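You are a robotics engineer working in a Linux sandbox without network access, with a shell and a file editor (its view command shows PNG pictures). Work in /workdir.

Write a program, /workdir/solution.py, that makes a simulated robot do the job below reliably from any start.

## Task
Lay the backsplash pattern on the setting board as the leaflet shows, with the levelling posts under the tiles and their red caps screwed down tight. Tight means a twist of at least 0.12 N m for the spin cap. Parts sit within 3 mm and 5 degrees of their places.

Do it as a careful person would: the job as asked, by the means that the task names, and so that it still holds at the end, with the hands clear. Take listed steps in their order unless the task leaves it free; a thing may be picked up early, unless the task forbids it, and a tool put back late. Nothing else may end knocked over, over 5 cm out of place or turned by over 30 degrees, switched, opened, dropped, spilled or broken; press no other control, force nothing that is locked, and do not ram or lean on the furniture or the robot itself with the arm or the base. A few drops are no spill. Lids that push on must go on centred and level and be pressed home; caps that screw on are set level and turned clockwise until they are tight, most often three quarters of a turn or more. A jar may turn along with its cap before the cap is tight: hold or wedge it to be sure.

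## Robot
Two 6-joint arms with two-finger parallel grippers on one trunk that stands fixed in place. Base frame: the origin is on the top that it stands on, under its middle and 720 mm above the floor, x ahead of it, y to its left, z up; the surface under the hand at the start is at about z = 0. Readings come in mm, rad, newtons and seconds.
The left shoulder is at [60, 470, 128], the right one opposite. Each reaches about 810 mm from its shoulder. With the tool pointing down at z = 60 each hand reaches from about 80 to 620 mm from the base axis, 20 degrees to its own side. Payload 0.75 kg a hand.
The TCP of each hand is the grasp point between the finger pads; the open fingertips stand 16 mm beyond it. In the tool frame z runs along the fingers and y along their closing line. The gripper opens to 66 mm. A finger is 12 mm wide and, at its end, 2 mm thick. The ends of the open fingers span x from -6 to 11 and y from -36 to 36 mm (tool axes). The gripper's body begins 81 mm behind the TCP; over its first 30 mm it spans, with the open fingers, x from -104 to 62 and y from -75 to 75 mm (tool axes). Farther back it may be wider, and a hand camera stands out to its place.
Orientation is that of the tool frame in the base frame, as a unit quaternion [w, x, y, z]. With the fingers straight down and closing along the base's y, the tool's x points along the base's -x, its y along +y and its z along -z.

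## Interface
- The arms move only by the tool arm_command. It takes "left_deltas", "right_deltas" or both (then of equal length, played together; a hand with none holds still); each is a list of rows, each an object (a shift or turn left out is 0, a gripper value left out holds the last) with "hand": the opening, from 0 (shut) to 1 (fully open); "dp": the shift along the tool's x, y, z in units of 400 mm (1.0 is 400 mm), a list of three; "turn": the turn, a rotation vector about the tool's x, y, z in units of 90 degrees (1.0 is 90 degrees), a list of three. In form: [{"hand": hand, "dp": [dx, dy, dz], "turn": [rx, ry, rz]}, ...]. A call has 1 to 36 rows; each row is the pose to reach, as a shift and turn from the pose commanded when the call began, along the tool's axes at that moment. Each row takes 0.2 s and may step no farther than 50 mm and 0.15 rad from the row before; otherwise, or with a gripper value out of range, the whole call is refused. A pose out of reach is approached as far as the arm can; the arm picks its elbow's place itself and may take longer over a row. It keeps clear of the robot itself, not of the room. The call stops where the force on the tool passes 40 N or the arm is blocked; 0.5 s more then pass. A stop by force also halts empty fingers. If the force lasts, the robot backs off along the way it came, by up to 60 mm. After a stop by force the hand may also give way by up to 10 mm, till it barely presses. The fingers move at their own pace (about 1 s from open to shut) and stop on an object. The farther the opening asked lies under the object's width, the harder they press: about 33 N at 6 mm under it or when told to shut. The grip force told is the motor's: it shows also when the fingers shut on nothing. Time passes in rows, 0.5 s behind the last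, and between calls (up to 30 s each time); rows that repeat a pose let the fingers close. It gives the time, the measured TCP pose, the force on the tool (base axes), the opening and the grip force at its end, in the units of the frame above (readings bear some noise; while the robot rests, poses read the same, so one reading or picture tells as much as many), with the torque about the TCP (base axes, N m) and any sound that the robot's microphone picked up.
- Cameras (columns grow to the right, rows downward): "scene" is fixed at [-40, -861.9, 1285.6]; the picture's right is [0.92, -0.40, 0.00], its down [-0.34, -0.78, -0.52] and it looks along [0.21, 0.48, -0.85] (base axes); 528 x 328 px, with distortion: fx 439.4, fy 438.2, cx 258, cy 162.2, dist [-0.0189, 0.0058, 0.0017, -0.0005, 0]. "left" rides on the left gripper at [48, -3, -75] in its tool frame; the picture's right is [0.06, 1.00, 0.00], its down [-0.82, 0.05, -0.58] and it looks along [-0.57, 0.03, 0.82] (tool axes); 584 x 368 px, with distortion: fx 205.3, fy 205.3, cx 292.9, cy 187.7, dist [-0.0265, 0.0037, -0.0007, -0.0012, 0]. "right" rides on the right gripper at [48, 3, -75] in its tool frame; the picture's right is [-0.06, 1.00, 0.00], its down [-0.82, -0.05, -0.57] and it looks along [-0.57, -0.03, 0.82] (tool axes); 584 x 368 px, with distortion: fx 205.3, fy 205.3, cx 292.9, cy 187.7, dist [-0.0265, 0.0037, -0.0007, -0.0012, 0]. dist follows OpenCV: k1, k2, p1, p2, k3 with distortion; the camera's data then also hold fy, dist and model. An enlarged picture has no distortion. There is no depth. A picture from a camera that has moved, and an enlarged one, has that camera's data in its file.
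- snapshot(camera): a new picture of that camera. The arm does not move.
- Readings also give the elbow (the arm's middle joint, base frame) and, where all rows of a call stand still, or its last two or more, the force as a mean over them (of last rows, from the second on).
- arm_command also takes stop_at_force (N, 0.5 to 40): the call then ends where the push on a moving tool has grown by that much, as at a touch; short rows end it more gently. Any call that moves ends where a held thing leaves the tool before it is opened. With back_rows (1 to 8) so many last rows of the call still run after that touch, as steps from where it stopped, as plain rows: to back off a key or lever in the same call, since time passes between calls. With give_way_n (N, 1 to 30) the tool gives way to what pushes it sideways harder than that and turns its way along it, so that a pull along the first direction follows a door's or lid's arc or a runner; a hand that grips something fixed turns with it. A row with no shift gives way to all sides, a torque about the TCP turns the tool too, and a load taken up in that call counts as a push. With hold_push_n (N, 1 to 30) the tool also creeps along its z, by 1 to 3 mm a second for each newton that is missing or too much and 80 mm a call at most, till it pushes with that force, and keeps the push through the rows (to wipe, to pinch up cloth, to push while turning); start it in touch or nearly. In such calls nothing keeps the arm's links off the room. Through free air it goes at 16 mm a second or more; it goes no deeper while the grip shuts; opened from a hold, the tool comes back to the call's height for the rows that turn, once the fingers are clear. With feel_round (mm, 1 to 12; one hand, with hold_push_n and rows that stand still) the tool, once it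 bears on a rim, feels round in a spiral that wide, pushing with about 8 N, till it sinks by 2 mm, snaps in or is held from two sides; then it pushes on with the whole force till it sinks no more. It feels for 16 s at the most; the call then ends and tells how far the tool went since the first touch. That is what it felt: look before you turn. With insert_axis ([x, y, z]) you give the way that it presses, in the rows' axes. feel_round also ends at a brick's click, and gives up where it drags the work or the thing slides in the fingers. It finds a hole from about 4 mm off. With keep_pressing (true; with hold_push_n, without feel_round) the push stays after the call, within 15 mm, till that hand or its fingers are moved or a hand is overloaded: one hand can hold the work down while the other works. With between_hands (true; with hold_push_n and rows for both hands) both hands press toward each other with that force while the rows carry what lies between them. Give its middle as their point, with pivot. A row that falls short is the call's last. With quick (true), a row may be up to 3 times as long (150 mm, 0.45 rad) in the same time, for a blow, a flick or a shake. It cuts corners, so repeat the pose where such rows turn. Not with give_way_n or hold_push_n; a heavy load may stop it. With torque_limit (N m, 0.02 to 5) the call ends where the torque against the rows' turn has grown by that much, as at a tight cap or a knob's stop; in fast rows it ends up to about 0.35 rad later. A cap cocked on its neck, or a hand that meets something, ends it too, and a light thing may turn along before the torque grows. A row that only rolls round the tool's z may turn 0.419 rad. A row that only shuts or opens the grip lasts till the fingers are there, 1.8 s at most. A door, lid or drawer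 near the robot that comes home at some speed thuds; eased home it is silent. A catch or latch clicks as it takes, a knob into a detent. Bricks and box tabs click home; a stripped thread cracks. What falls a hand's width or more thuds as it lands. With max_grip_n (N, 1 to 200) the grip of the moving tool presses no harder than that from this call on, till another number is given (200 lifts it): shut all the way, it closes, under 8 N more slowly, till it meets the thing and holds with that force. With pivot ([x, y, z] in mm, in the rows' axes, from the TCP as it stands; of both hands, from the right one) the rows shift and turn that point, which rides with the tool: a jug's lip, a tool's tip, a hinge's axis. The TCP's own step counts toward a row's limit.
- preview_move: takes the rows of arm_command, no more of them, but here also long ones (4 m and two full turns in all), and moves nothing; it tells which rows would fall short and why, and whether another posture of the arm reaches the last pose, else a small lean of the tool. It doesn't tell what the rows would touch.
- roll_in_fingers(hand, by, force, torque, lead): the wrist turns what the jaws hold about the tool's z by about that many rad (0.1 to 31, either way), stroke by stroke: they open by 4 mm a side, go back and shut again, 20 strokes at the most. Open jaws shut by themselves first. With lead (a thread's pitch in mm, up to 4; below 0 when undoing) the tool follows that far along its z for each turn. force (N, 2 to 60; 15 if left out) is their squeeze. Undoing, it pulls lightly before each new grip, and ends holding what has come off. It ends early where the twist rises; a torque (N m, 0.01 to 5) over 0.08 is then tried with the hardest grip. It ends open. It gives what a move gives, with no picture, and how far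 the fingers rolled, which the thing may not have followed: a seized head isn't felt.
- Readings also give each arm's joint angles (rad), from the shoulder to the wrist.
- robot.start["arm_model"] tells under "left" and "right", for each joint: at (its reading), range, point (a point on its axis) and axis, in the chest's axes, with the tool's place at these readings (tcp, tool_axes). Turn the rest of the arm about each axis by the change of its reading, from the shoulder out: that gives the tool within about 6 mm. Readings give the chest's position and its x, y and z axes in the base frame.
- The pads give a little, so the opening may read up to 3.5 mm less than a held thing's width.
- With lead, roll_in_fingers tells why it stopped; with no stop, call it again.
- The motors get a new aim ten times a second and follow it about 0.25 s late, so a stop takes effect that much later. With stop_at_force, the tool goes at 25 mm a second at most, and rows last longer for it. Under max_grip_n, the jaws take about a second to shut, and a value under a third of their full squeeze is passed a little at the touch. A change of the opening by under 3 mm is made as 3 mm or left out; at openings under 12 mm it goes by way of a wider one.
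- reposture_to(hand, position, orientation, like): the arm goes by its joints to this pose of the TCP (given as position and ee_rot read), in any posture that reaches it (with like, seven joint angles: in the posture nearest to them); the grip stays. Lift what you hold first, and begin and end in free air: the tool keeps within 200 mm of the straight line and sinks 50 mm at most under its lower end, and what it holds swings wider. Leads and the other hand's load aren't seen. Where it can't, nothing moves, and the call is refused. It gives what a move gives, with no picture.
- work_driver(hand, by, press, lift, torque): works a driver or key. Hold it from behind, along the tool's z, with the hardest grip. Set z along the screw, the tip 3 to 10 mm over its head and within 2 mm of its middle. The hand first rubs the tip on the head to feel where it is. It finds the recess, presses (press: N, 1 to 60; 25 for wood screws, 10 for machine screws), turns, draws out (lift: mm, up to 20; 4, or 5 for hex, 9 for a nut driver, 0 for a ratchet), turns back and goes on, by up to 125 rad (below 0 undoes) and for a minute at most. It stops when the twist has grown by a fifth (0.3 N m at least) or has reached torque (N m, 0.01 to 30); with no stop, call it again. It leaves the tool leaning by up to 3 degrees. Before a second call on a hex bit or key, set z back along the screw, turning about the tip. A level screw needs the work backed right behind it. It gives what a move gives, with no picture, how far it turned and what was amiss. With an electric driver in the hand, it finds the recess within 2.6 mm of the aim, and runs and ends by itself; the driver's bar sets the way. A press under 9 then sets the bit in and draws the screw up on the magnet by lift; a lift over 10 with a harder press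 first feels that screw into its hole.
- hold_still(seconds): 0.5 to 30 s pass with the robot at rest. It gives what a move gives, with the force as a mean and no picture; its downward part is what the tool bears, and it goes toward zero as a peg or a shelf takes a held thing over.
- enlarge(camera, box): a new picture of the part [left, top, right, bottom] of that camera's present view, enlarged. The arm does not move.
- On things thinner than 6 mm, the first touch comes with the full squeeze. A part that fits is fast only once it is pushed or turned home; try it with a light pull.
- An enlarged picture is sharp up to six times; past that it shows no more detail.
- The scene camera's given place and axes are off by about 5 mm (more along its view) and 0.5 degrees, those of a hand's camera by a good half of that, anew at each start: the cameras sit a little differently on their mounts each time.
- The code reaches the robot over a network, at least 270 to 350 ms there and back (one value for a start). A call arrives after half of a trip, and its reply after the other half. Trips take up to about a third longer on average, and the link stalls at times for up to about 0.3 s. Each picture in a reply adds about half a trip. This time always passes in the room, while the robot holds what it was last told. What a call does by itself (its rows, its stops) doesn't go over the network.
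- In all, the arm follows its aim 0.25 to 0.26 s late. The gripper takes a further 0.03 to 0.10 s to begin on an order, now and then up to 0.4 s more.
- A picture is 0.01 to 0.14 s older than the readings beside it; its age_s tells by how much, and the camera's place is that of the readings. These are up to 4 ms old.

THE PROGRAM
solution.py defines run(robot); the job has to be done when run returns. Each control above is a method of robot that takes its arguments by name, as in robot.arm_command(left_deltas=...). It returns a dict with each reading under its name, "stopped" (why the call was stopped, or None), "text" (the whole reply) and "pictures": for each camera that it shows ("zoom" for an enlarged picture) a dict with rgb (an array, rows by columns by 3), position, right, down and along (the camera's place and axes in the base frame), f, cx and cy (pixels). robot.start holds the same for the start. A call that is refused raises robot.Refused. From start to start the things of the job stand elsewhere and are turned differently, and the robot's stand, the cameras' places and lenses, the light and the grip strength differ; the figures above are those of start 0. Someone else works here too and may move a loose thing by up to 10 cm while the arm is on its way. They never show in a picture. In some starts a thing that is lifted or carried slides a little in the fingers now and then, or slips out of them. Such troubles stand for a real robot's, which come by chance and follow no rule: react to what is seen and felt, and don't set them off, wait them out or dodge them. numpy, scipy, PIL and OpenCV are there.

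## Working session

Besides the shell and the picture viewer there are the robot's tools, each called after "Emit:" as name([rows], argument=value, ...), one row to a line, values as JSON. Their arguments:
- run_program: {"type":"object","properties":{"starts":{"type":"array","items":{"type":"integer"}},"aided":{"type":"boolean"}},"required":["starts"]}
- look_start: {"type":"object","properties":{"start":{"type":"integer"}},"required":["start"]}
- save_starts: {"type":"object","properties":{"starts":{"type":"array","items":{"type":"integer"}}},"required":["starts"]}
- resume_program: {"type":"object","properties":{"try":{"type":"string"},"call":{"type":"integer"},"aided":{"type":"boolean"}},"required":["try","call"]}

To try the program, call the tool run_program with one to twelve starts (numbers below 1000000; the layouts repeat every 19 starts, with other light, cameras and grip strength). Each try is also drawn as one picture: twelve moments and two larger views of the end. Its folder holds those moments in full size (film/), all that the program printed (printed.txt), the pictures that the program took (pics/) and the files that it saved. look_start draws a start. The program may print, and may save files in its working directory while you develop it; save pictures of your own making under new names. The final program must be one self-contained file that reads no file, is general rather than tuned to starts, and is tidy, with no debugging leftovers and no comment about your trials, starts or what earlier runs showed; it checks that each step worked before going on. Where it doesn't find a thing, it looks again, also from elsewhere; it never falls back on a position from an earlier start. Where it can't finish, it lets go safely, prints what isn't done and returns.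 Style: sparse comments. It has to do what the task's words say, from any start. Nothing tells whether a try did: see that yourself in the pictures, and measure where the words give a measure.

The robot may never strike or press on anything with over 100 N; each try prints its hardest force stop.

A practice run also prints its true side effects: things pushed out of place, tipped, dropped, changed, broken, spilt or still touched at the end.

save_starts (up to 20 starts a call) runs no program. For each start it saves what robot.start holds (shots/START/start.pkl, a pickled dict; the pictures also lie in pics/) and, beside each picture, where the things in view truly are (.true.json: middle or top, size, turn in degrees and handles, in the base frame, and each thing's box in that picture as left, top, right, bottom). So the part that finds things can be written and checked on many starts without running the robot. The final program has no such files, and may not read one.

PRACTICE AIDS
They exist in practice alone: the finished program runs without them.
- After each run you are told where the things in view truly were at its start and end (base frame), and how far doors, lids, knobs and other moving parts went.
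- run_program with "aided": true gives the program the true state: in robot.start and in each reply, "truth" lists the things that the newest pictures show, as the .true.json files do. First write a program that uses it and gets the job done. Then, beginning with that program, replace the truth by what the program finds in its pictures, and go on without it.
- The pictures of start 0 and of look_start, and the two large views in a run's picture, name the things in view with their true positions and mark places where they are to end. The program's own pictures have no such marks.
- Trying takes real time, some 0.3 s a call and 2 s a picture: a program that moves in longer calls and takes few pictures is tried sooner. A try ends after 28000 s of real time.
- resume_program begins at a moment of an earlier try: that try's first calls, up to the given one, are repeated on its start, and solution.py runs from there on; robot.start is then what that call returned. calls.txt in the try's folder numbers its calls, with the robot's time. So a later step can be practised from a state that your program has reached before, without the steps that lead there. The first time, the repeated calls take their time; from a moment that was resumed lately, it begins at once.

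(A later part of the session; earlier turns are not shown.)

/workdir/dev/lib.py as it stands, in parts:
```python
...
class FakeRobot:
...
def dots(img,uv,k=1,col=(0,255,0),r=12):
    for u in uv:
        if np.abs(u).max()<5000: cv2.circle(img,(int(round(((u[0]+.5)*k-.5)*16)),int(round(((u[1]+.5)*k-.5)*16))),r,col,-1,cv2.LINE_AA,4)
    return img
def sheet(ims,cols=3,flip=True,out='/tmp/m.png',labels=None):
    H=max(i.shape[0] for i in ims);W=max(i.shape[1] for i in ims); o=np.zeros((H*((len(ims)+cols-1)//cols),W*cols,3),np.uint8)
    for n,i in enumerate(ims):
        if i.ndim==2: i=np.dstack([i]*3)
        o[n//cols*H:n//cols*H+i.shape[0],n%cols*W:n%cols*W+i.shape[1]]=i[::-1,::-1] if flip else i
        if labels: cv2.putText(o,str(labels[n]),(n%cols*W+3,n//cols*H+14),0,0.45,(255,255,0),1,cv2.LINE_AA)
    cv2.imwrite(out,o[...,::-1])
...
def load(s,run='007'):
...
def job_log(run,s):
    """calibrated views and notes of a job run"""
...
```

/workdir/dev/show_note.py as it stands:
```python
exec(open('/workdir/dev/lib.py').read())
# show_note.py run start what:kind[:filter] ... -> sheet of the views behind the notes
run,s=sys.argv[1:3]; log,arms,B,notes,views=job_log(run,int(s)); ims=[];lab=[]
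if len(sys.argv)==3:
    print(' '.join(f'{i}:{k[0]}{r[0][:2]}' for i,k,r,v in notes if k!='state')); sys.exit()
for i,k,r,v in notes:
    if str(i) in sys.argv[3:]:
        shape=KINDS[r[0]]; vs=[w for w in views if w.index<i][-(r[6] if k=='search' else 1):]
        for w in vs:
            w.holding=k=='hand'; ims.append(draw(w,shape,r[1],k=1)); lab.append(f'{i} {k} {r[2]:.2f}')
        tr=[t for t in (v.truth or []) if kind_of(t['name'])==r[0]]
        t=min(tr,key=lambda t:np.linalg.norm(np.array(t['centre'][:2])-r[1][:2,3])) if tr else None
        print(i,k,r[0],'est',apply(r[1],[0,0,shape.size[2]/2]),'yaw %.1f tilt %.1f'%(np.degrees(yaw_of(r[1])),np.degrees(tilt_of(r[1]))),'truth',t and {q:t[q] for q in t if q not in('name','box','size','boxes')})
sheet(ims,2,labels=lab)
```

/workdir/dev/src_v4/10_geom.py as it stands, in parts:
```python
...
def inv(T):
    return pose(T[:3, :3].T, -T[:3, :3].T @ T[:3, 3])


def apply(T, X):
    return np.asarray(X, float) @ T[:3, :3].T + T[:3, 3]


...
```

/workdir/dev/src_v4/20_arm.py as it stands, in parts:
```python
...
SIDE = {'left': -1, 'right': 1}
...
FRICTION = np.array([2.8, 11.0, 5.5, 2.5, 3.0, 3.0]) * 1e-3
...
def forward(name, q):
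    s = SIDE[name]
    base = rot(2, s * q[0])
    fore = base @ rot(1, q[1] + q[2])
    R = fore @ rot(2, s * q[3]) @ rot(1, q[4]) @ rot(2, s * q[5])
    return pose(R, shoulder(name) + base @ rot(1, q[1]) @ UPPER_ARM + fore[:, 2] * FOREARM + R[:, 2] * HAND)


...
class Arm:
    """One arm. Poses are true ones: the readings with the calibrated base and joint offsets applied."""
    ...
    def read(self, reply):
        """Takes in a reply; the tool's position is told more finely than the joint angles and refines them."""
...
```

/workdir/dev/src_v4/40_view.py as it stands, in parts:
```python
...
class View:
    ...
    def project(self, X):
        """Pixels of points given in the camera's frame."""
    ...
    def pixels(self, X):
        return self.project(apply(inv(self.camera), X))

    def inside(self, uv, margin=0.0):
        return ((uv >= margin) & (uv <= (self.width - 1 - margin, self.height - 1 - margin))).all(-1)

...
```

View /tmp/m.png

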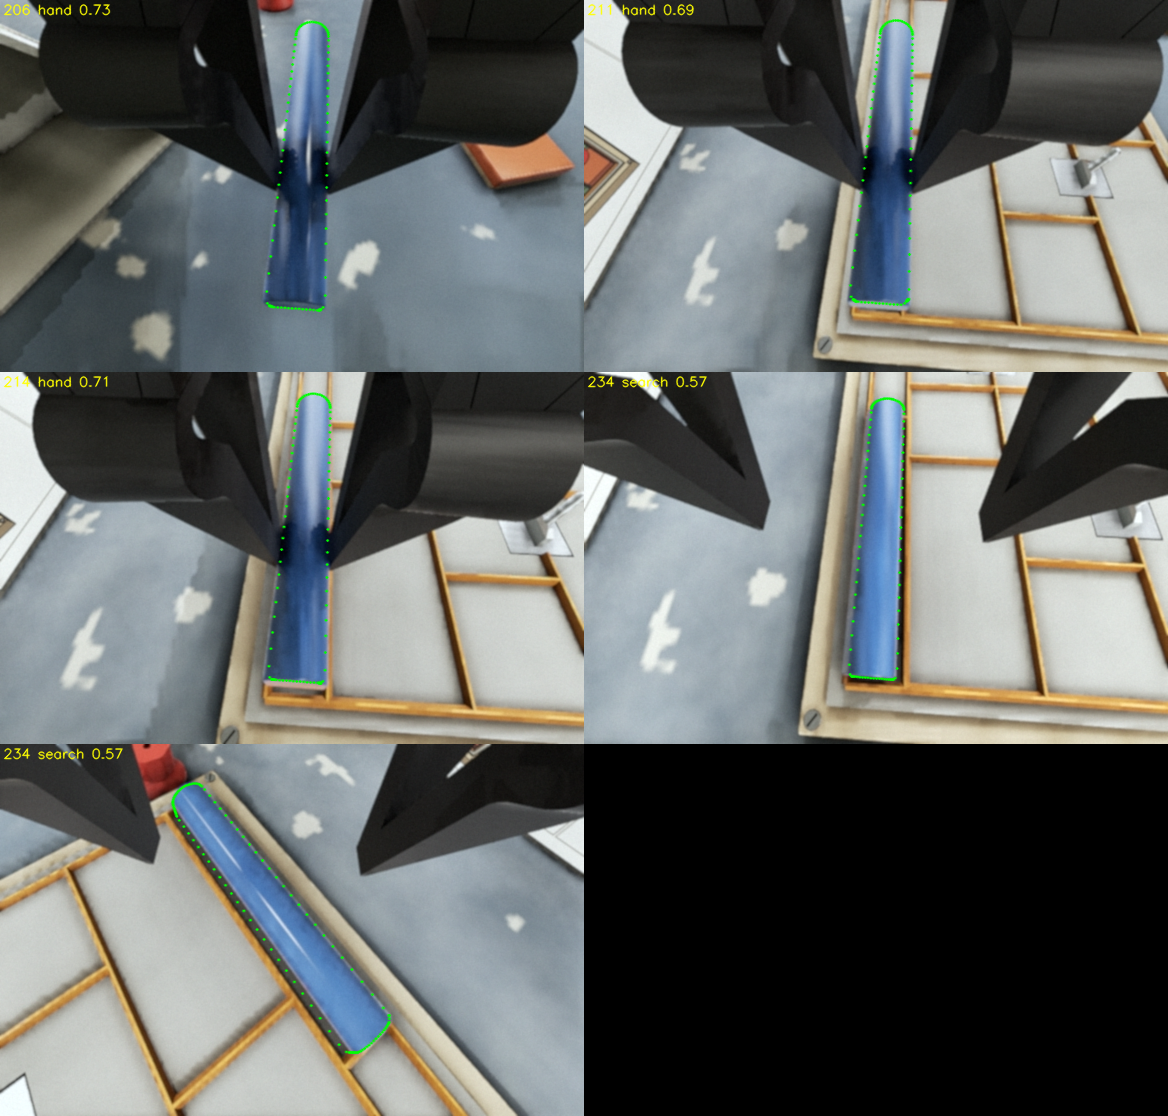

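```bash
cd /workdir && cat > dev/track.py <<'E'
"""track.py RUN START x y [r]: true poses of the things near a place, whenever they change"""
import pickle,sys,numpy as np
run,s,x,y=sys.argv[1],sys.argv[2],float(sys.argv[3]),float(sys.argv[4]); r=float(sys.argv[5]) if len(sys.argv)>5 else 20
log=pickle.load(open(f'/workdir/runs/{run}_start{s}/log.pkl','rb')); last={}
for i,(n,k,rep) in enumerate(log):
    if n=='note' or not rep.get('truth'): continue
    for t in rep['truth']:
        if np.hypot(t['centre'][0]-x,t['centre'][1]-y)<r and t['centre'][2]<56:
            v=(t['centre'],t['yaw'],t['tilt'])
            if last.get(t['name'])!=v: print(i,t['name'],*v); last[t['name']]=v
E
python3 dev/track.py 016 12 302 -6 42; python3 dev/show_note.py 016 12 | cut -c1-1200; grep -n "" runs/016_start12/out.txt | sed -n '/925 green/,/CHECKPOINT 14/p' | cut -c1-200
```

```text
132 levelling post [302.0, -6.0, 52.0] -90.0 0
133 levelling post [302.0, -6.0, 52.0] -90.0 1
135 levelling post [302.0, -6.0, 47.0] -90.0 1
136 levelling post [302.0, -6.0, 43.0] -90.0 1
137 levelling post [301.0, -6.0, 37.0] -90.0 1
138 levelling post [301.0, -6.0, 37.0] -90.0 0
598 green long tile [328.0, 21.0, 51.0] 94.0 1
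599 green long tile [328.0, 21.0, 50.0] 94.0 1
601 green long tile [329.0, 19.0, 46.0] 94.0 1
602 green long tile [328.0, 21.0, 39.0] 92.0 0
603 green long tile [329.0, 21.0, 37.0] 92.0 1
604 green long tile [330.0, 19.0, 32.0] 91.0 0
605 green long tile [329.0, 18.0, 33.0] 91.0 0
606 green long tile [330.0, 22.0, 33.0] 91.0 1
607 green long tile [328.0, 19.0, 31.0] 91.0 0
608 green long tile [327.0, 17.0, 32.0] 91.0 1
609 green long tile [328.0, 21.0, 30.0] 91.0 1
610 green long tile [328.0, 21.0, 28.0] 90.0 0
737 orange square tile [274.0, -7.0, 48.0] 0.0 1
740 orange square tile [273.0, -7.0, 38.0] 0.0 0
742 orange square tile [275.0, -6.0, 38.0] 0.0 1
743 orange square tile [273.0, -6.0, 31.0] 0.0 0
744 orange square tile [274.0, -6.0, 34.0] 0.0 0
745 orange square tile [275.0, -6.0, 28.0] 0.0 0
746 orange square tile [275.0, -7.0, 28.0] 0.0 0
859 levelling post [302.0, -6.0, 37.0] -90.0 0
859 spin cap [302.0, -6.0, 54.0] -11.0 0
871 spin cap [302.0, -6.0, 55.0] -11.0 0
872 levelling post [302.0, -6.0, 37.0] -89.0 0
872 spin cap [302.0, -6.0, 54.0] -10.0 0
873 levelling post [302.0, -5.0, 37.0] -90.0 0
873 spin cap [302.0, -5.0, 54.0] -156.0 0
874 levelling post [302.0, -6.0, 37.0] -92.0 0
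874 spin cap [302.0, -6.0, 53.0] 62.0 0
879 levelling post [302.0, -6.0, 37.0] -91.0 0
880 levelling post [303.0, -5.0, 37.0] -90.0 0
880 spin cap [303.0, -5.0, 53.0] 62.0 0
881 levelling post [302.0, -6.0, 37.0] -92.0 1
881 spin cap [302.0, -6.0, 52.0] -89.0 1
882 levelling post [303.0, -5.0, 37.0] -90.0 0
882 spin cap [302.0, -5.0, 51.0] 154.0 0
883 spin cap [303.0, -5.0, 51.0] 154.0 0
888 levelling post [302.0, -6.0, 37.0] -90.0 0
888 spin cap [302.0, -6.0, 52.0] 154.0 0
889 orange square tile [276.0, -6.0, 28.0] 0.0 0
889 levelling post [303.0, -5.0, 37.0] -90.0 0
889 spin cap [303.0, -5.0, 51.0] 154.0 0
890 green long tile [328.0, 21.0, 28.0] 90.0 1
890 levelling post [302.0, -6.0, 38.0] -92.0 1
890 spin cap [302.0, -6.0, 51.0] 3.0 1
891 green long tile [330.0, 20.0, 30.0] 90.0 6
891 orange square tile [275.0, -5.0, 30.0] 0.0 5
891 levelling post [302.0, -6.0, 40.0] -98.0 1
891 spin cap [302.0, -6.0, 54.0] -115.0 1
892 green long tile [329.0, 20.0, 30.0] 90.0 5
892 levelling post [302.0, -6.0, 40.0] -98.0 0
892 spin cap [302.0, -6.0, 53.0] -115.0 0
898 green long tile [330.0, 20.0, 31.0] 90.0 2
898 orange square tile [275.0, -5.0, 30.0] -1.0 3
898 spin cap [302.0, -6.0, 53.0] 93.0 0
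899 green long tile [330.0, 19.0, 31.0] 90.0 0
899 orange square tile [275.0, -5.0, 31.0] -1.0 0
899 levelling post [303.0, -6.0, 40.0] -99.0 0
899 spin cap [303.0, -6.0, 52.0] -23.0 0
900 orange square tile [275.0, -5.0, 31.0] -2.0 0
900 spin cap [302.0, -6.0, 52.0] -24.0 0
901 green long tile [330.0, 19.0, 31.0] 89.0 0
901 levelling post [302.0, -6.0, 40.0] -99.0 0
901 spin cap [302.0, -6.0, 52.0] -26.0 0
902 green long tile [329.0, 19.0, 30.0] 90.0 2
902 orange square tile [275.0, -5.0, 31.0] -1.0 2
902 levelling post [303.0, -6.0, 41.0] -99.0 2
902 spin cap [303.0, -5.0, 52.0] -25.0 2
914 green long tile [329.0, 20.0, 30.0] 90.0 2
914 levelling post [302.0, -5.0, 41.0] -99.0 2
914 spin cap [302.0, -5.0, 52.0] -25.0 2
915 levelling post [302.0, -5.0, 41.0] -98.0 2
916 green long tile [329.0, 20.0, 30.0] 92.0 2
916 orange square tile [276.0, -6.0, 31.0] 1.0 2
916 levelling post [303.0, -6.0, 41.0] -97.0 2
916 spin cap [303.0, -6.0, 52.0] -27.0 2
917 green long tile [330.0, 19.0, 30.0] 90.0 2
917 orange square tile [276.0, -5.0, 31.0] -1.0 2
917 levelling post [303.0, -6.0, 41.0] -98.0 2
917 spin cap [303.0, -5.0, 52.0] -28.0 2
918 green long tile [329.0, 19.0, 30.0] 90.0 2
918 orange square tile [275.0, -5.0, 31.0] -2.0 2
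918 levelling post [302.0, -5.0, 41.0] -99.0 2
918 spin cap [302.0, -5.0, 52.0] -29.0 2
919 orange square tile [275.0, -5.0, 31.0] -1.0 2
932 green long tile [329.0, 19.0, 31.0] 90.0 1
932 orange square tile [275.0, -5.0, 32.0] -1.0 1
932 levelling post [302.0, -5.0, 41.0] -99.0 1
932 spin cap [302.0, -5.0, 52.0] -29.0 1
933 green long tile [329.0, 20.0, 30.0] 90.0 1
933 orange square tile [275.0, -5.0, 31.0] -1.0 1
933 levelling post [303.0, -5.0, 40.0] -99.0 1
933 spin cap [303.0, -5.0, 52.0] -29.0 1
934 green long tile [329.0, 20.0, 31.0] 92.0 1
934 orange square tile [275.0, -6.0, 31.0] 1.0 1
934 levelling post [302.0, -6.0, 40.0] -97.0 1
934 spin cap [303.0, -6.0, 52.0] -27.0 1
935 green long tile [329.0, 19.0, 31.0] 90.0 1
935 orange square tile [275.0, -5.0, 31.0] -1.0 1
935 levelling post [303.0, -6.0, 40.0] -99.0 1
935 spin cap [303.0, -6.0, 52.0] -29.0 1
936 green long tile [329.0, 19.0, 31.0] 89.0 1
936 orange square tile [275.0, -5.0, 31.0] -2.0 1
936 levelling post [302.0, -6.0, 40.0] -99.0 1
936 spin cap [302.0, -6.0, 52.0] -29.0 1
937 green long tile [329.0, 19.0, 31.0] 90.0 1
937 levelling post [302.0, -6.0, 41.0] -99.0 1
937 spin cap [302.0, -5.0, 52.0] -29.0 1
78:ipo 87:hpo 90:hpo 93:hpo 116:spo 121:ipo 128:hpo 131:hpo 134:hpo 145:spo 151:ipo 160:hpo 163:hpo 166:hpo 173:ipo 180:hpo 183:hpo 186:hpo 204:hpo 216:hpo 237:spo 241:itr 250:htr 253:htr 256:htr 269:str 274:itr 284:htr 287:htr 290:htr 305:str 311:igr 318:hgr 323:hgr 326:hgr 342:sgr 346:ior 353:hor 356:hor 359:hor 374:sor 379:iwh 387:hwh 399:swh 402:iwh 409:hwh 412:hwh 417:hwh 431:swh 437:ibl 444:hbl 447:hbl 450:hbl 460:ibl 467:hbl 472:hbl 475:hbl 487:sbl 492:iwh 499:hwh 502:hwh 505:hwh 515:iwh 525:hwh 530:hwh 535:hwh 551:swh 556:igr 563:hgr 567:hgr 571:hgr 574:hgr 582:igr 589:hgr 594:hgr 600:hgr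 617:sgr 622:iwh 631:hwh 635:hwh 638:hwh 648:iwh 657:hwh 660:hwh 664:hwh 675:swh 680:igr 691:hgr 696:hgr 699:hgr 718:sgr 722:ior 729:hor 734:hor 739:hor 753:sor 757:ica 768:hca 771:hca 774:hca 786:sca 834:sca 839:ica 846:hca 849:hca 852:hca 866:sca 910:sca 927:sca 945:sca
164:925 green [ 508 -322] right (-8, 0.0) 0 play 14 7.0 8 cost 0.1 to [325  23] True
165:  inspect share 0.91 [ 0.07 -0.18 -0.38  0.    0.02 -0.01]
166:  pick miss [-0.02  1.09  0.1 ]
167:  gripped 47.2
168:  in hand share 0.89 [ 0.4   0.12 -0.85  0.01  0.95 -0.13] 47.2
169:  in hand share 0.96 [ 0.15  0.17 -0.5   0.02 -0.58 -0.11] 47.2
170:  BLOCKED the fingers have no room at the place
171:  in hand share 1.00 [ 0.   -0.01 -0.25  0.   -0.21 -0.15] 47.2
172:  in hand share 0.98 [ 0.1   0.04 -0.06  0.04 -0.38 -0.02] 47.2
173:972 green [ 508 -321] right (-8, 0.0) 0 play 14 7.0 8 cost 0.3 to [325  23] True
174:  inspect share 0.91 [-0.72 -0.33 -0.22 -0.   -0.01 -0.2 ]
175:  pick miss [ 0.81 -0.39 -0.37]
176:  gripped 47.2
177:  in hand share 0.98 [ 0.17  0.21 -1.21  0.01  0.3   0.01] 47.2
178:  in hand share 0.98 [ 0.52  0.13 -0.36 -0.04  0.2   0.03] 47.2
179:  in hand share 0.99 [ 0.07  0.05 -0.14 -0.01 -0.17 -0.05] 47.2
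180:  tile miss [1.33 2.62 1.56]
181:  tile down [ 0.4  -1.05 -1.04  0.07  0.24 -0.55]
182:  search 9 2 share 0.83 [ 0.3   1.1  -0.18 -0.02  0.11  0.04] z 21.8
183:  sits True
184:CHECKPOINT 11 call 529
185:1033 white [ 158 -337] right (-22, 0.24) 0 play 14 7.0 8 cost 2.9 to [134  12] False
186:  inspect share 1.00 [-0.11 -0.85 -0.12  0.   -0.01 -0.02]
187:  pick miss [ 0.05 -0.41 -0.07]
188:  gripped 47.2
189:  in hand share 1.00 [ 0.45  0.17  0.04 -0.   -0.07 -0.24] 47.2
190:  in hand share 0.99 [ 0.07  0.09 -0.22 -0.   -0.08 -0.07] 47.2
191:  in hand share 0.99 [ 0.   -0.02 -0.01 -0.01  0.03 -0.02] 47.2
192:1079 white [136  13] left (-8, 0.0) 0 play 14 7.0 8 cost 0.0 to [271 182] True
193:  inspect share 0.97 [ 0.44 -0.46 -0.19 -0.   -0.02  0.32]
194:  pick miss [ 0.3  -0.19  0.66]
195:  gripped 47.2
196:  in hand share 0.95 [ 0.45  0.04 -0.36 -0.01 -0.03 -0.04] 47.2
197:  in hand share 0.85 [ 0.02  0.07 -0.15 -0.01 -0.13 -0.02] 47.2
198:  in hand share 0.94 [-0.03  0.02  0.02 -0.01 -0.02 -0.02] 47.2
199:  tile miss [-0.44 -0.27  0.38]
200:  tile down [-0.28  0.4   0.37  0.34  0.33 -0.11]
201:  search 9 2 share 0.95 [ 0.55  0.21 -0.26 -0.02  0.   -0.13] z 21.7
202:  sits True
203:CHECKPOINT 12 call 577
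204:1135 green [242 429] left (-8, 0.12) 0 play 14 7.0 8 cost 4.3 to [272  76] True
205:  inspect share 0.95 [-0.09  0.01 -0.12 -0.   -0.01 -0.07]
206:  pick miss [ 0.72 -0.5  -0.78]
207:  gripped 47.2
208:  in hand share 0.94 [-0.01  0.07 -0.38 -0.02 -0.44  0.06] 47.2
209:  in hand share 0.96 [ 1.15  0.1  -0.32 -0.    0.74  0.05] 47.2
210:  in hand share 0.91 [-1.08  0.04 -0.06  0.02 -0.82  0.12] 47.2
211:  tile miss [1.   0.46 0.06]
212:  tile down [-1.25 -0.91 -0.1  -0.01 -0.24  0.08]
213:  search 9 2 share 0.83 [-0.72  0.13 -0.06  0.08  0.04  0.26] z 21.9
214:  sits True
215:CHECKPOINT 13 call 614
216:1199 orange [415 559] left (0, 0.0) 0 play 14 7.0 8 cost 0.0 to [273  -3] True
217:  inspect share 0.91 [-0.51  0.1  -0.25 -0.    0.01  0.31]
218:  pick miss [0.1  0.21 0.55]
219:  gripped 46.9
220:  in hand share 0.97 [ 0.53  0.14 -1.51 -0.01  0.77  0.04] 46.9
221:  in hand share 0.98 [ 0.17 -0.02 -0.25 -0.03 -0.26 -0.01] 46.9
222:  in hand share 0.96 [ 0.01  0.06 -0.01 -0.04 -0.07 -0.  ] 46.9
223:  tile miss [ 0.14 -0.44 -0.02]
224:  tile down [-0.13  0.11  0.89  0.12 -0.1  -0.35]
225:  search 9 2 share 0.90 [ 0.31 -0.57 -0.5   0.08  0.34  0.03] z 21.5
226:  sits True
227:CHECKPOINT 14 call 643
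```

```bash
cd /workdir && python3 dev/trace.py 016 12 866 904; grep -n "" runs/016_start12/out.txt | sed -n '/1432 cap/,/Traceback/p' | cut -c1-120 | head -60; cat dev/caps.py
```

```text
866 note search
867 r 4 h42 [299.2  -3.5 116.2] dq [  1   2 -29   0  36  70] dp [  0.7  -1.1 -10.6] F [ -6 -13  -3] 
868 r 10 h42 [299.3  -1.8  71.3] dq [  -1   29  100    6 -132   10] dp [-2.9  0.1 51.4] F [1 1 4] 
869 r 2 h42 [298.9  -3.2  66.6] dq [  0   1  14  -2 -12   0] dp [0.4 1.7 0.5] F [3 7 4] 
870 r 2 h42 [299.9  -3.2  68.5] dq [ 0 -1 -5 -5  5  0] dp [ 2.2 -0.9 -5.8] F [ -5 -11  -2] 
871 r 1 h24 [300.   -3.1  68.5] dq [ 0  0 -1  0  0  0] dp [0. 0. 0.] F [ 0 -1  0] 
872 r 5 h24 [300.3  -2.7  68.5] dq [ 0 -1  2  1 -5 -3] dp [-3.2  0.4 11.9] F [ 4  8 13] 
873 r 36 h23 [299.1  -3.9  67.4] dq [   1   -6   15    1   -9 2642] dp [0. 0. 0.] F [-4 -9  8] 
874 r 34 h23 [300.   -1.8  66.5] dq [  -2    3   -3    6   -8 2482] dp [0. 0. 0.] F [-4 -9  4] 
875 r 1 h42 [300.4  -1.1  66.6] dq [ 0  0 -1  0 -4  0] dp [0. 0. 0.] F [4 7 2] 
876 r 12 h42 [299.3  -3.4  62.8] dq [    0     6     3     0     7 -4698] dp [0. 0. 0.] F [1 3 4] 
877 r 4 h42 [298.6  -4.1  62.5] dq [ 1  0  1  0  4 -2] dp [  1.4  -2.  -14.3] F [-1  0 -5] 
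878 r 2 h42 [299.1  -3.3  67.5] dq [  0  -1 -16   0  16   0] dp [ 1.2 -0.5 -2.6] F [-3 -4 -4] 
879 r 1 h23 [299.2  -3.2  67.9] dq [ 0  0 -2  0  2  0] dp [0. 0. 0.] F [-2 -3  0] 
880 r 5 h23 [299.5  -2.6  67.5] dq [ 2 -1  2 -6 -6  9] dp [-1.8  2.2 14.9] F [ 2  4 11] 
881 r 36 h23 [300.5  -3.1  66.7] dq [  -2   -2    7    0   -8 2644] dp [0. 0. 0.] F [-2 -4  5] 
882 r 28 h23 [300.3  -3.6  66.1] dq [   0   -1    3    0   -1 2046] dp [0. 0. 0.] F [1 2 8] 
883 r 1 h42 [299.8  -4.   63.1] dq [ 1  6 -1  0  2  8] dp [0. 0. 0.] F [ -6 -12   0] 
884 r 12 h42 [299.8  -4.6  61.7] dq [    0     0     5    -1    -4 -4707] dp [0. 0. 0.] F [-3 -8 -1] 
885 r 4 h42 [299.   -3.   64.1] dq [ 1  1 -9  5  6 -5] dp [  0.3  -2.8 -15.3] F [ 5 10 -3] 
886 r 2 h42 [298.7  -3.6  65.5] dq [ 0 -1 -3  0  8  7] dp [ 1.7  0.6 -3.9] F [ 1  3 -7] 
887 r 2 h42 [299.9  -3.   67.1] dq [ 0  0 -5 -4  1  0] dp [ 0.8 -0.9  0. ] F [ 0  1 -4] 
888 r 1 h23 [300.9  -2.6  67.5] dq [ 0 -1  0 -3 -3  2] dp [0. 0. 0.] F [ 0  2 -1] 
889 r 5 h23 [301.   -2.6  67.2] dq [ -1  -4   8   3 -10  -6] dp [-2.5  1.6  6.8] F [ 8 16  2] 
890 r 36 h23 [299.   -4.1  67.2] dq [   1   -8   15    4   -6 2643] dp [0. 0. 0.] F [-3 -8  0] 
891 r 28 h23 [299.3  -2.8  69.6] dq [   0   -1   -7    2    3 2061] dp [0. 0. 0.] F [ -4 -10  -3] 
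892 r 1 h42 [299.4  -2.8  69.7] dq [0 0 0 0 0 0] dp [0. 0. 0.] F [-3 -5 -1] 
893 r 12 h42 [299.2  -2.5  69.7] dq [    0     0     1     0    -1 -4698] dp [0. 0. 0.] F [ 2  5 -1] 
894 r 4 h42 [299.1  -3.9  67.1] dq [ 0 10 -9 -2 15 -4] dp [-0.2  1.   7.6] F [ -7 -16  -2] 
895 r 2 h42 [299.2  -3.4  67.8] dq [ 0  1 -3  0  2  0] dp [ 0.8 -1.6 -4.1] F [ -7 -10  -1] 
896 r 1 h23 [299.6  -3.   68.6] dq [ 0  0 -2  0  0  0] dp [0. 0. 0.] F [ -7 -12   0] 
897 r 5 h23 [299.6  -3.   68.4] dq [ 2 -2  5 -4 -5 11] dp [-1.2  2.4 10.2] F [ 2  6 14] 
898 r 36 h23 [300.5  -3.1  67.3] dq [  -2    1    1    0   -4 2644] dp [0. 0. 0.] F [ 0  0 10] 
899 r 28 h23 [300.4  -3.5  66.9] dq [   0   -2    5    0   -4 2028] dp [0. 0. 0.] F [4 8 3] stopped in row 28 (right hand)
900 r 1 h23 [300.3  -3.6  66.9] dq [ 0  0  0  0  0 21] dp [0. 0. 0.] F [2 2 2] 
901 r 1 h23 [300.2  -3.6  66.9] dq [ 0  0  0  0  0 36] dp [0. 0. 0.] F [1 1 0] 
902 r 1 h42 [300.3  -3.5  66.9] dq [ 0  0  1  0 -1 35] dp [0. 0. 0.] F [2 4 1] 
903 r 4 h42 [300.2  -3.6  66.9] dq [    0     0    -1     0     1 -1372] dp [0. 0. 0.] F [-2 -5 -1] 
904 r 6 h42 [299.9  -4.3  75.2] dq [  0  -6 -18   0  28  -3] dp [ -1.3   1.9 -21.6] F [ 1  3 -7] 
247:1432 cap [ 409 -142] right (np.float64(-2.7), 0.0) 0 play 14 7.0 8 cost 0.0 to [299  -3] True
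248:  inspect share 0.88 [-0.08  0.32 -0.07  0.01 -0.   -0.  ]
249:  pick miss [-1.12  0.66 -0.35]
250:  gripped 23.4
251:  in hand share 0.79 [ 0.1   0.23 -0.42 -0.06 -0.26  0.  ] 23.4
252:  in hand share 0.76 [ 0.08  0.06 -0.29 -0.02  0.11  0.  ] 23.4
253:  in hand share 0.76 [ 0.01  0.01 -0.14 -0.02  0.12  0.  ] 23.4
254:  cap down [-1.04 -0.84 -9.37 -0.27  0.07  0.21]
255:  search 9 2 share 0.91 [-0.3   0.37  5.03  0.05  0.    0.  ] z 39.0
256:  sits True
257:  stroke False wrist 2.70 [-0.31 -1.32  1.46] 23.4
258:  stroke False wrist 2.70 [-0.6   0.49  1.86] 23.1
259:  stroke False wrist 2.70 [ 0.4  -0.39 -1.57] 23.1
260:    creep 2.70 0.029 0.29 []
261:    creep 2.74 0.043 0.35 []
262:  stroke True wrist 2.74 [-0.58  0.42  1.08] 23.1
263:  search 9 2 share 0.83 [ 0.63 -0.62  1.55 -0.06  1.12  0.  ] z 35.5
264:  sits True
265:    creep -2.68 0.022 0.06 []
266:    creep -2.66 0.058 0.48 []
267:  stroke True wrist -2.66 [ 0.12 -0.6   2.01] 23.4
268:  search 9 2 share 0.92 [ 0.41  0.4   3.17 -1.02  1.22  0.  ] z 37.2
269:  sits True
270:    creep -2.57 0.020 0.03 []
271:    creep -2.56 0.058 0.39 []
272:  stroke True wrist -2.56 [0.53 0.23 0.76] 24.1
273:  search 9 2 share 0.89 [ 0.33  0.24  3.06 -0.74  0.4   0.  ] z 37.1
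274:  sits True
275:Traceback (most recent call last):
exec(open('/workdir/dev/lib.py').read())
run,s,a,b=sys.argv[1],int(sys.argv[2]),int(sys.argv[3]),int(sys.argv[4])
log,arms,B,notes,views=job_log(run,s); prev=None
for i,(n,k,r) in enumerate(log):
    if n!='arm_command': continue
    name='left' if 'left_deltas' in k else 'right'; arm=arms[name]; arm.read(r)
    if a<=i<=b:
        rows=k[name+'_deltas']; T=arm.tool; p=min([B@seat(*p) for p in PATTERN[-3:]],key=lambda P:np.linalg.norm(P[:2,3]-T[:2,3]))
        post=[t for t in r.get('truth') or [] if 'post' in t['name'] and np.linalg.norm(p[:2,3]-t['centre'][:2])<15]
        cap=[t for t in r.get('truth') or [] if 'cap' in t['name'] and np.linalg.norm(p[:2,3]-t['centre'][:2])<15]
        print(i,name[0],len(rows),'h%.0f'%r[name+'_opening'],'w%.2f'%arm.wrist,'tcp',(T[:3,3]-p[:3,3]-UP*34).round(1),'F',np.round(r[name+'_contact_force']).astype(int),'tz %.2f'%r[name+'_wrist_torque'][2],(r['stopped'] or '')[:22],
              *[(t['centre'][2],t['yaw'],t['tilt']) for t in post+cap])
```

```bash
cd /workdir && python3 dev/show_note.py 016 35 | cut -c1-1200 | tail -c 300; grep -n "" runs/016_start35/out.txt | sed -n '/922 white/,/Traceback/p' | cut -c1-200
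```

```text
ior 332:hor 336:hor 339:hor 355:sor 361:iwh 369:hwh 372:hwh 378:hwh 394:swh 398:ibl 406:hbl 412:hbl 415:hbl 425:ibl 436:hbl 441:hbl 444:hbl 456:sbl 460:iwh 467:hwh 471:hwh 477:hwh 493:swh 499:igr 506:hgr 510:hgr 515:hgr 528:hgr 545:sgr 550:iwh 557:hwh 560:hwh 563:hwh 566:hwh 574:iwh 581:hwh 584:hwh
157:922 white [ 138 -328] right (-8, -0.24) 0 play 14 7.0 8 cost 1.2 to [269  83] True
158:  inspect share 0.97 [ 0.2  -0.64 -0.05 -0.    0.01  0.07]
159:  pick miss [-1.03 -0.77 -0.67]
160:  gripped 47.4
161:  in hand share 0.92 [  2.56  -0.01   1.82   0.07 -14.68  -0.32] 47.4
162:  in hand share 0.93 [-0.01 -0.05 -0.06  0.02 -0.25 -0.22] 47.4
163:  BLOCKED the fingers have no room at the place
164:  in hand share 0.97 [-0.23  0.05 -0.03  0.05 -0.7  -0.21] 47.4
165:  in hand share 0.87 [-2.23  0.06 -1.09 -0.02  1.52 -0.03] 47.4
166:965 white [ 138 -329] right (0, 0.24) 0 play 14 7.0 8 cost 3.3 to [269  83] True
167:  inspect share 0.95 [ 1.87 -0.33  0.03 -0.    0.   -0.33]
168:  pick miss [-0.21 -0.04 -0.41]
169:  gripped 47.4
170:  in hand share 0.95 [-1.85  0.02 -0.75  0.01 13.6  -0.17] 47.4
171:  in hand share 0.91 [-0.04  0.   -0.11 -0.03  0.18 -0.09] 47.4
172:  BLOCKED the fingers have no room at the place
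173:Traceback (most recent call last):
```

```bash
cd /workdir && python3 dev/trace.py 016 35 547 585; python3 dev/show_note.py 016 35 550 557 574 581; python3 - <<'E'
import pickle
log=pickle.load(open('/workdir/runs/016_start35/log.pkl','rb'))
for i in list(range(551,557))+list(range(575,581)):
    n,k,r=log[i]
    if n=='arm_command': print(i,[(t['centre'],t['yaw'],t['tilt']) for t in r.get('truth') or [] if 'white' in t['name'] and t['centre'][1]<-250],[l[:140] for l in r['text'].split('\n') if not l.startswith(('left_', 'right_', 'chest', 'time'))])
E
```

```text
547 r 18 h62 [ 139.  -328.1   84.7] dq [   12  -837  1108    43   -57 -1632] dp [ -69.2 -309.6   15.8] F [ 5  8 -1] 
548 r 4 h62 [ 137.  -330.4   66.8] dq [  4  57  29   0 -52 -11] dp [-2.8  1.6 20.8] F [2 0 6] 
549 enlarge 
550 note inspect
551 r 6 h62 [ 137.6 -330.8   31.7] dq [  -9   92   65    7 -164  -15] dp [-10.3   3.1  33.3] F [ 0 -1  3] 
552 r 7 h62 [ 139.4 -329.5   19.8] dq [ -3  44  11  -1 -57   0] dp [-4.2  1.1 11.8] F [0 2 4] 
553 r 1 h47 [ 139.9 -329.9   19.4] dq [ -6   1   1   3  -2 -18] dp [0. 0. 0.] F [0 0 5] 
554 r 6 h47 [ 139.1 -330.6   29.4] dq [  4 -42  -7  -3  42  -3] dp [ -1.   -1.2 -16.1] F [ 0 -1 -9] 
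555 r 6 h47 [ 140.1 -327.6   67.5] dq [ -7 -97 -74   7 171  19] dp [  9.1  -4.8 -37.1] F [ -1   4 -10] 
556 enlarge 
557 note hand
558 r 25 h47 [265.   80.5  74.9] dq [  164   922 -1240   218  -321  2400] dp [-367.5  195.4 -113.3] F [ -5 -12   0] 
559 enlarge 
560 note hand
561 r 25 h47 [ 143.6 -324.6   67.9] dq [ -190  -721  1107  -203   494 -2440] dp [-374.5 -133.3 -169.3] F [ 6 10 -2] 
562 enlarge 
563 note hand
564 r 6 h47 [ 140.5 -329.    33.2] dq [  10  113   41   -8 -107  -13] dp [-14.7   4.   35.1] F [0 1 4] 
565 enlarge 
566 note hand
567 r 7 h47 [ 141.8 -326.9   18.3] dq [ -7  31  20   8 -78   2] dp [-10.7   2.2  11.5] F [1 0 8] 
568 r 1 h56 [ 141.3 -326.8   17.1] dq [ 3  1  4  0 -8  4] dp [0. 0. 0.] F [3 2 4] 
569 r 6 h56 [ 141.8 -326.2   26.7] dq [  0 -36  -6  -1  31   8] dp [  2.8  -0.2 -14.8] F [ 0 -1 -8] 
570 r 6 h56 [ 140.6 -328.2   64.8] dq [   0 -101  -47   -4  161    0] dp [ 19.7  -4.6 -33.2] F [ 0  0 -8] 
571 r 26 h62 [ 139.2 -328.4   68.6] dq [   37  -197   110   -24  -150 -2783] dp [3.5 1.  2.4] F [3 5 1] 
572 r 5 h62 [ 141.  -329.2   69. ] dq [ -13  -14    7    2  -11 -315] dp [0.2 0.7 0.5] F [ 4  6 -1] 
573 enlarge 
574 note inspect
575 r 7 h62 [ 140.2 -328.1   31.6] dq [   5  112   58    6 -161   -7] dp [ 9.4 -5.4 38. ] F [1 2 5] 
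576 r 6 h62 [ 141.6 -327.8   20.8] dq [ -8  32  16   3 -56   4] dp [ 4.   0.3 10.6] F [0 1 5] 
577 r 1 h47 [ 141.7 -328.2   20.1] dq [-1  3  0 -1 -1  0] dp [0. 0. 0.] F [2 2 8] 
578 r 6 h47 [ 142.8 -328.5   30.7] dq [ -2 -35 -15  -5  47   2] dp [  0.9   1.6 -15.9] F [ 0  0 -9] 
579 r 6 h47 [ 140.6 -326.2   67.4] dq [  10 -110  -58    5  154   22] dp [-10.8   2.7 -36.2] F [  0   4 -10] 
580 enlarge 
581 note hand
582 r 25 h47 [267.3  76.4  75.6] dq [  150   924 -1252   212  -281  2386] dp [ 361.5 -194.8 -113.3] F [-4 -9  0] 
583 enlarge 
584 note hand
585 r 7 h47 [267.3  77.3  50.5] dq [  2  29  35   9 -66 -21] dp [13.1  2.1 28.6] F [1 3 3] 
550 inspect white est [ 139.44 -329.11    6.23] yaw 45.8 tilt 0.0 truth {'centre': [140.0, -331.0, 6.0], 'yaw': -135.0, 'tilt': 0, 'foot_top_z': [0.0, 12.0]}
557 hand white est [ 140.91 -326.57   55.71] yaw 44.8 tilt 15.0 truth {'centre': [142.0, -329.0, 56.0], 'yaw': -136.0, 'tilt': 17, 'foot_top_z': [35.0, 77.0]}
574 inspect white est [ 140.53 -328.69    6.03] yaw 45.4 tilt 0.0 truth {'centre': [141.0, -331.0, 6.0], 'yaw': -135.0, 'tilt': 0, 'foot_top_z': [0.0, 12.0]}
581 hand white est [ 140.18 -326.49   52.37] yaw -135.8 tilt 14.4 truth {'centre': [141.0, -329.0, 53.0], 'yaw': -137.0, 'tilt': 15, 'foot_top_z': [34.0, 72.0]}
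551 [([140.0, -331.0, 6.0], -135.0, 0)] ["right joints allow a turn about the tool's z of: [2.793, -2.094]"]
552 [([140.0, -331.0, 6.0], -135.0, 0)] ["right joints allow a turn about the tool's z of: [0.698, -1.222]"]
553 [([141.0, -332.0, 6.0], -135.0, 0)] ["right joints allow a turn about the tool's z of: [2.793, -3.142]"]
554 [([140.0, -332.0, 16.0], -134.0, 0)] ["right joints allow a turn about the tool's z of: [2.793, -3.142]"]
555 [([142.0, -329.0, 56.0], -136.0, 17)] ["right joints allow a turn about the tool's z of: [2.793, -3.142]"]
575 [([141.0, -331.0, 6.0], -135.0, 0)] ["right joints allow a turn about the tool's z of: [5.934, 0.0]"]
576 [([141.0, -331.0, 6.0], -135.0, 0)] ["right joints allow a turn about the tool's z of: [5.934, 0.0]"]
577 [([142.0, -332.0, 6.0], -135.0, 0)] ["right joints allow a turn about the tool's z of: [5.934, 0.0]"]
578 [([143.0, -332.0, 17.0], -135.0, 0)] ["right joints allow a turn about the tool's z of: [5.934, 0.0]"]
579 [([141.0, -328.0, 53.0], -137.0, 15)] ["right joints allow a turn about the tool's z of: [5.934, 0.0]"]
```

View /tmp/m.png

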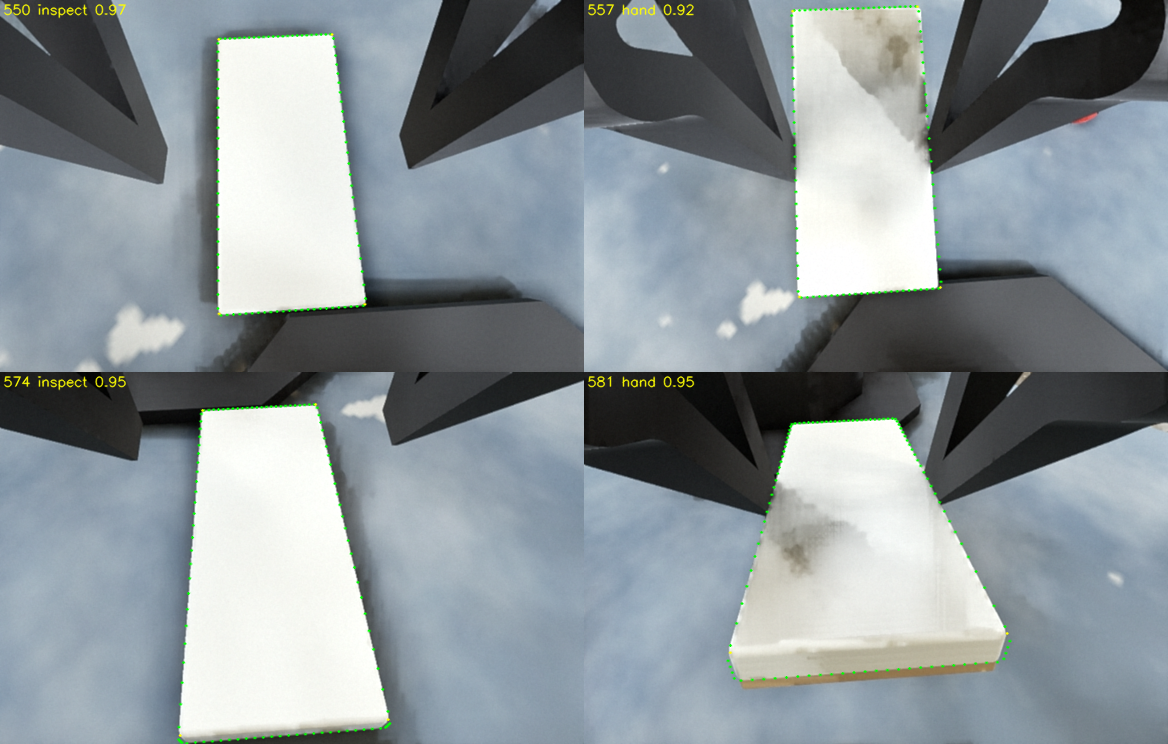

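```bash
cd /workdir && cat > /tmp/a.py <<'E'
exec(open('/workdir/dev/lib.py').read())
log,arms,B,notes,views=job_log('016',35)
ims=[];lab=[]
foot=np.array([60,-470,0.])
c=[]
for v in views:
    L=apply(inv(v.camera),foot+(40,70,30))
    if L[2]>30 and v.inside(v.project(L[None]),20)[0]: c.append((np.linalg.norm(L),v))
c.sort(key=lambda x:x[0])
for d,v in c[:6]:
    im=(255*(v.rgb/255.)**0.45).astype(np.uint8).copy()
    a=np.radians(np.arange(0,360,3))
    for r,z,col in ((108,0,(0,255,0)),(108,22,(255,255,0)),(108,47,(255,0,0))):
        X=foot+np.c_[r*np.cos(a),r*np.sin(a),0*a+z]; ok=apply(inv(v.camera),X)[:,2]>20
        dots(im,v.pixels(X[ok]),1,col)
    ims.append(im);lab.append('%d %.0f'%(v.index,d))
sheet(ims,2,labels=lab)
E
python3 /tmp/a.py
```

```text
(no output)
```

View /tmp/m.png

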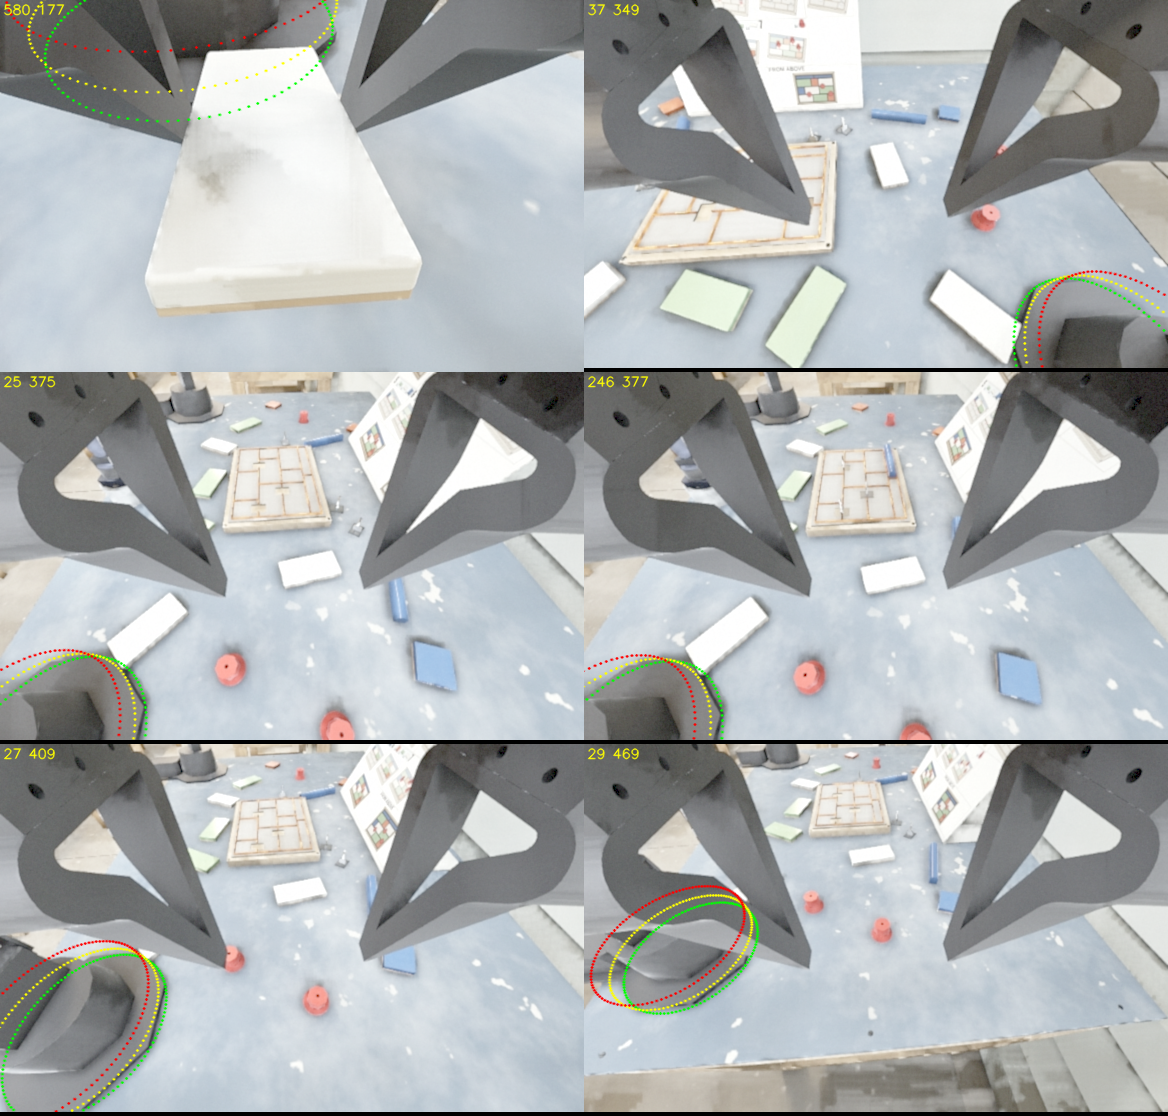

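```bash
cd /workdir && cat > dev/stiff.py <<'E'
exec(open('/workdir/dev/lib.py').read())
A=[];Bt=[]
for s in (2,11,12,13,17,18):
    log=pickle.load(open(f'/workdir/runs/016_start{s}/log.pkl','rb')); rb=FakeRobot(log[0][2]); arms={n:Arm(rb,n) for n in SIDE}; last={}
    def jac(name,q):
        T=forward(name,q); cols=[]
        for d in np.eye(6)*1e-5:
            U=forward(name,q+d); cols.append(np.r_[(U[:3,3]-T[:3,3])/1e3,Rotation.from_matrix(U[:3,:3]@T[:3,:3].T).as_rotvec()]/1e-5)
        return np.stack(cols,1)
    for n,k,r in log:
        if n!='arm_command': continue
        name='left' if 'left_deltas' in k else 'right'; arm=arms[name]; q0=arm.q.copy(); arm.read(r); J=jac(name,arm.q)
        tau=J.T@np.r_[r[name+'_contact_force'],r[name+'_wrist_torque']]
        row=k[name+'_deltas'][-1]; dp=np.array(row['dp'])*400; tn=np.array(row['turn'])*np.pi/2
        if name in last and not r['stopped'] and np.linalg.norm(dp)<14 and np.linalg.norm(tn)<0.06 and 'hand' not in row:
            R=forward(name,q0)[:3,:3]; daim=np.linalg.solve(J,np.r_[R@dp/1e3,R@tn])
            A.append(daim-(arm.q-q0)); Bt.append(tau-last[name])
        last[name]=tau
A=np.array(A);Bt=np.array(Bt); print(len(A))
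for j in range(6):
    k=-A[:,j]@Bt[:,j]/(A[:,j]@A[:,j]); print(j,'k %.1f Nm/rad'%k,'resid %.3f'%np.std(Bt[:,j]+k*A[:,j]),'sd %.3f'%Bt[:,j].std(),'friction Nm %.3f'%(k*FRICTION[j]))
E
python3 dev/stiff.py
```

```text
1283
0 k 43.6 Nm/rad resid 0.428 sd 0.439 friction Nm 0.122
1 k 90.1 Nm/rad resid 2.169 sd 2.313 friction Nm 0.991
2 k 287.2 Nm/rad resid 2.849 sd 3.538 friction Nm 1.580
3 k 16.2 Nm/rad resid 0.186 sd 0.196 friction Nm 0.040
4 k 19.3 Nm/rad resid 2.225 sd 2.228 friction Nm 0.058
5 k 5.6 Nm/rad resid 0.059 sd 0.070 friction Nm 0.017
```

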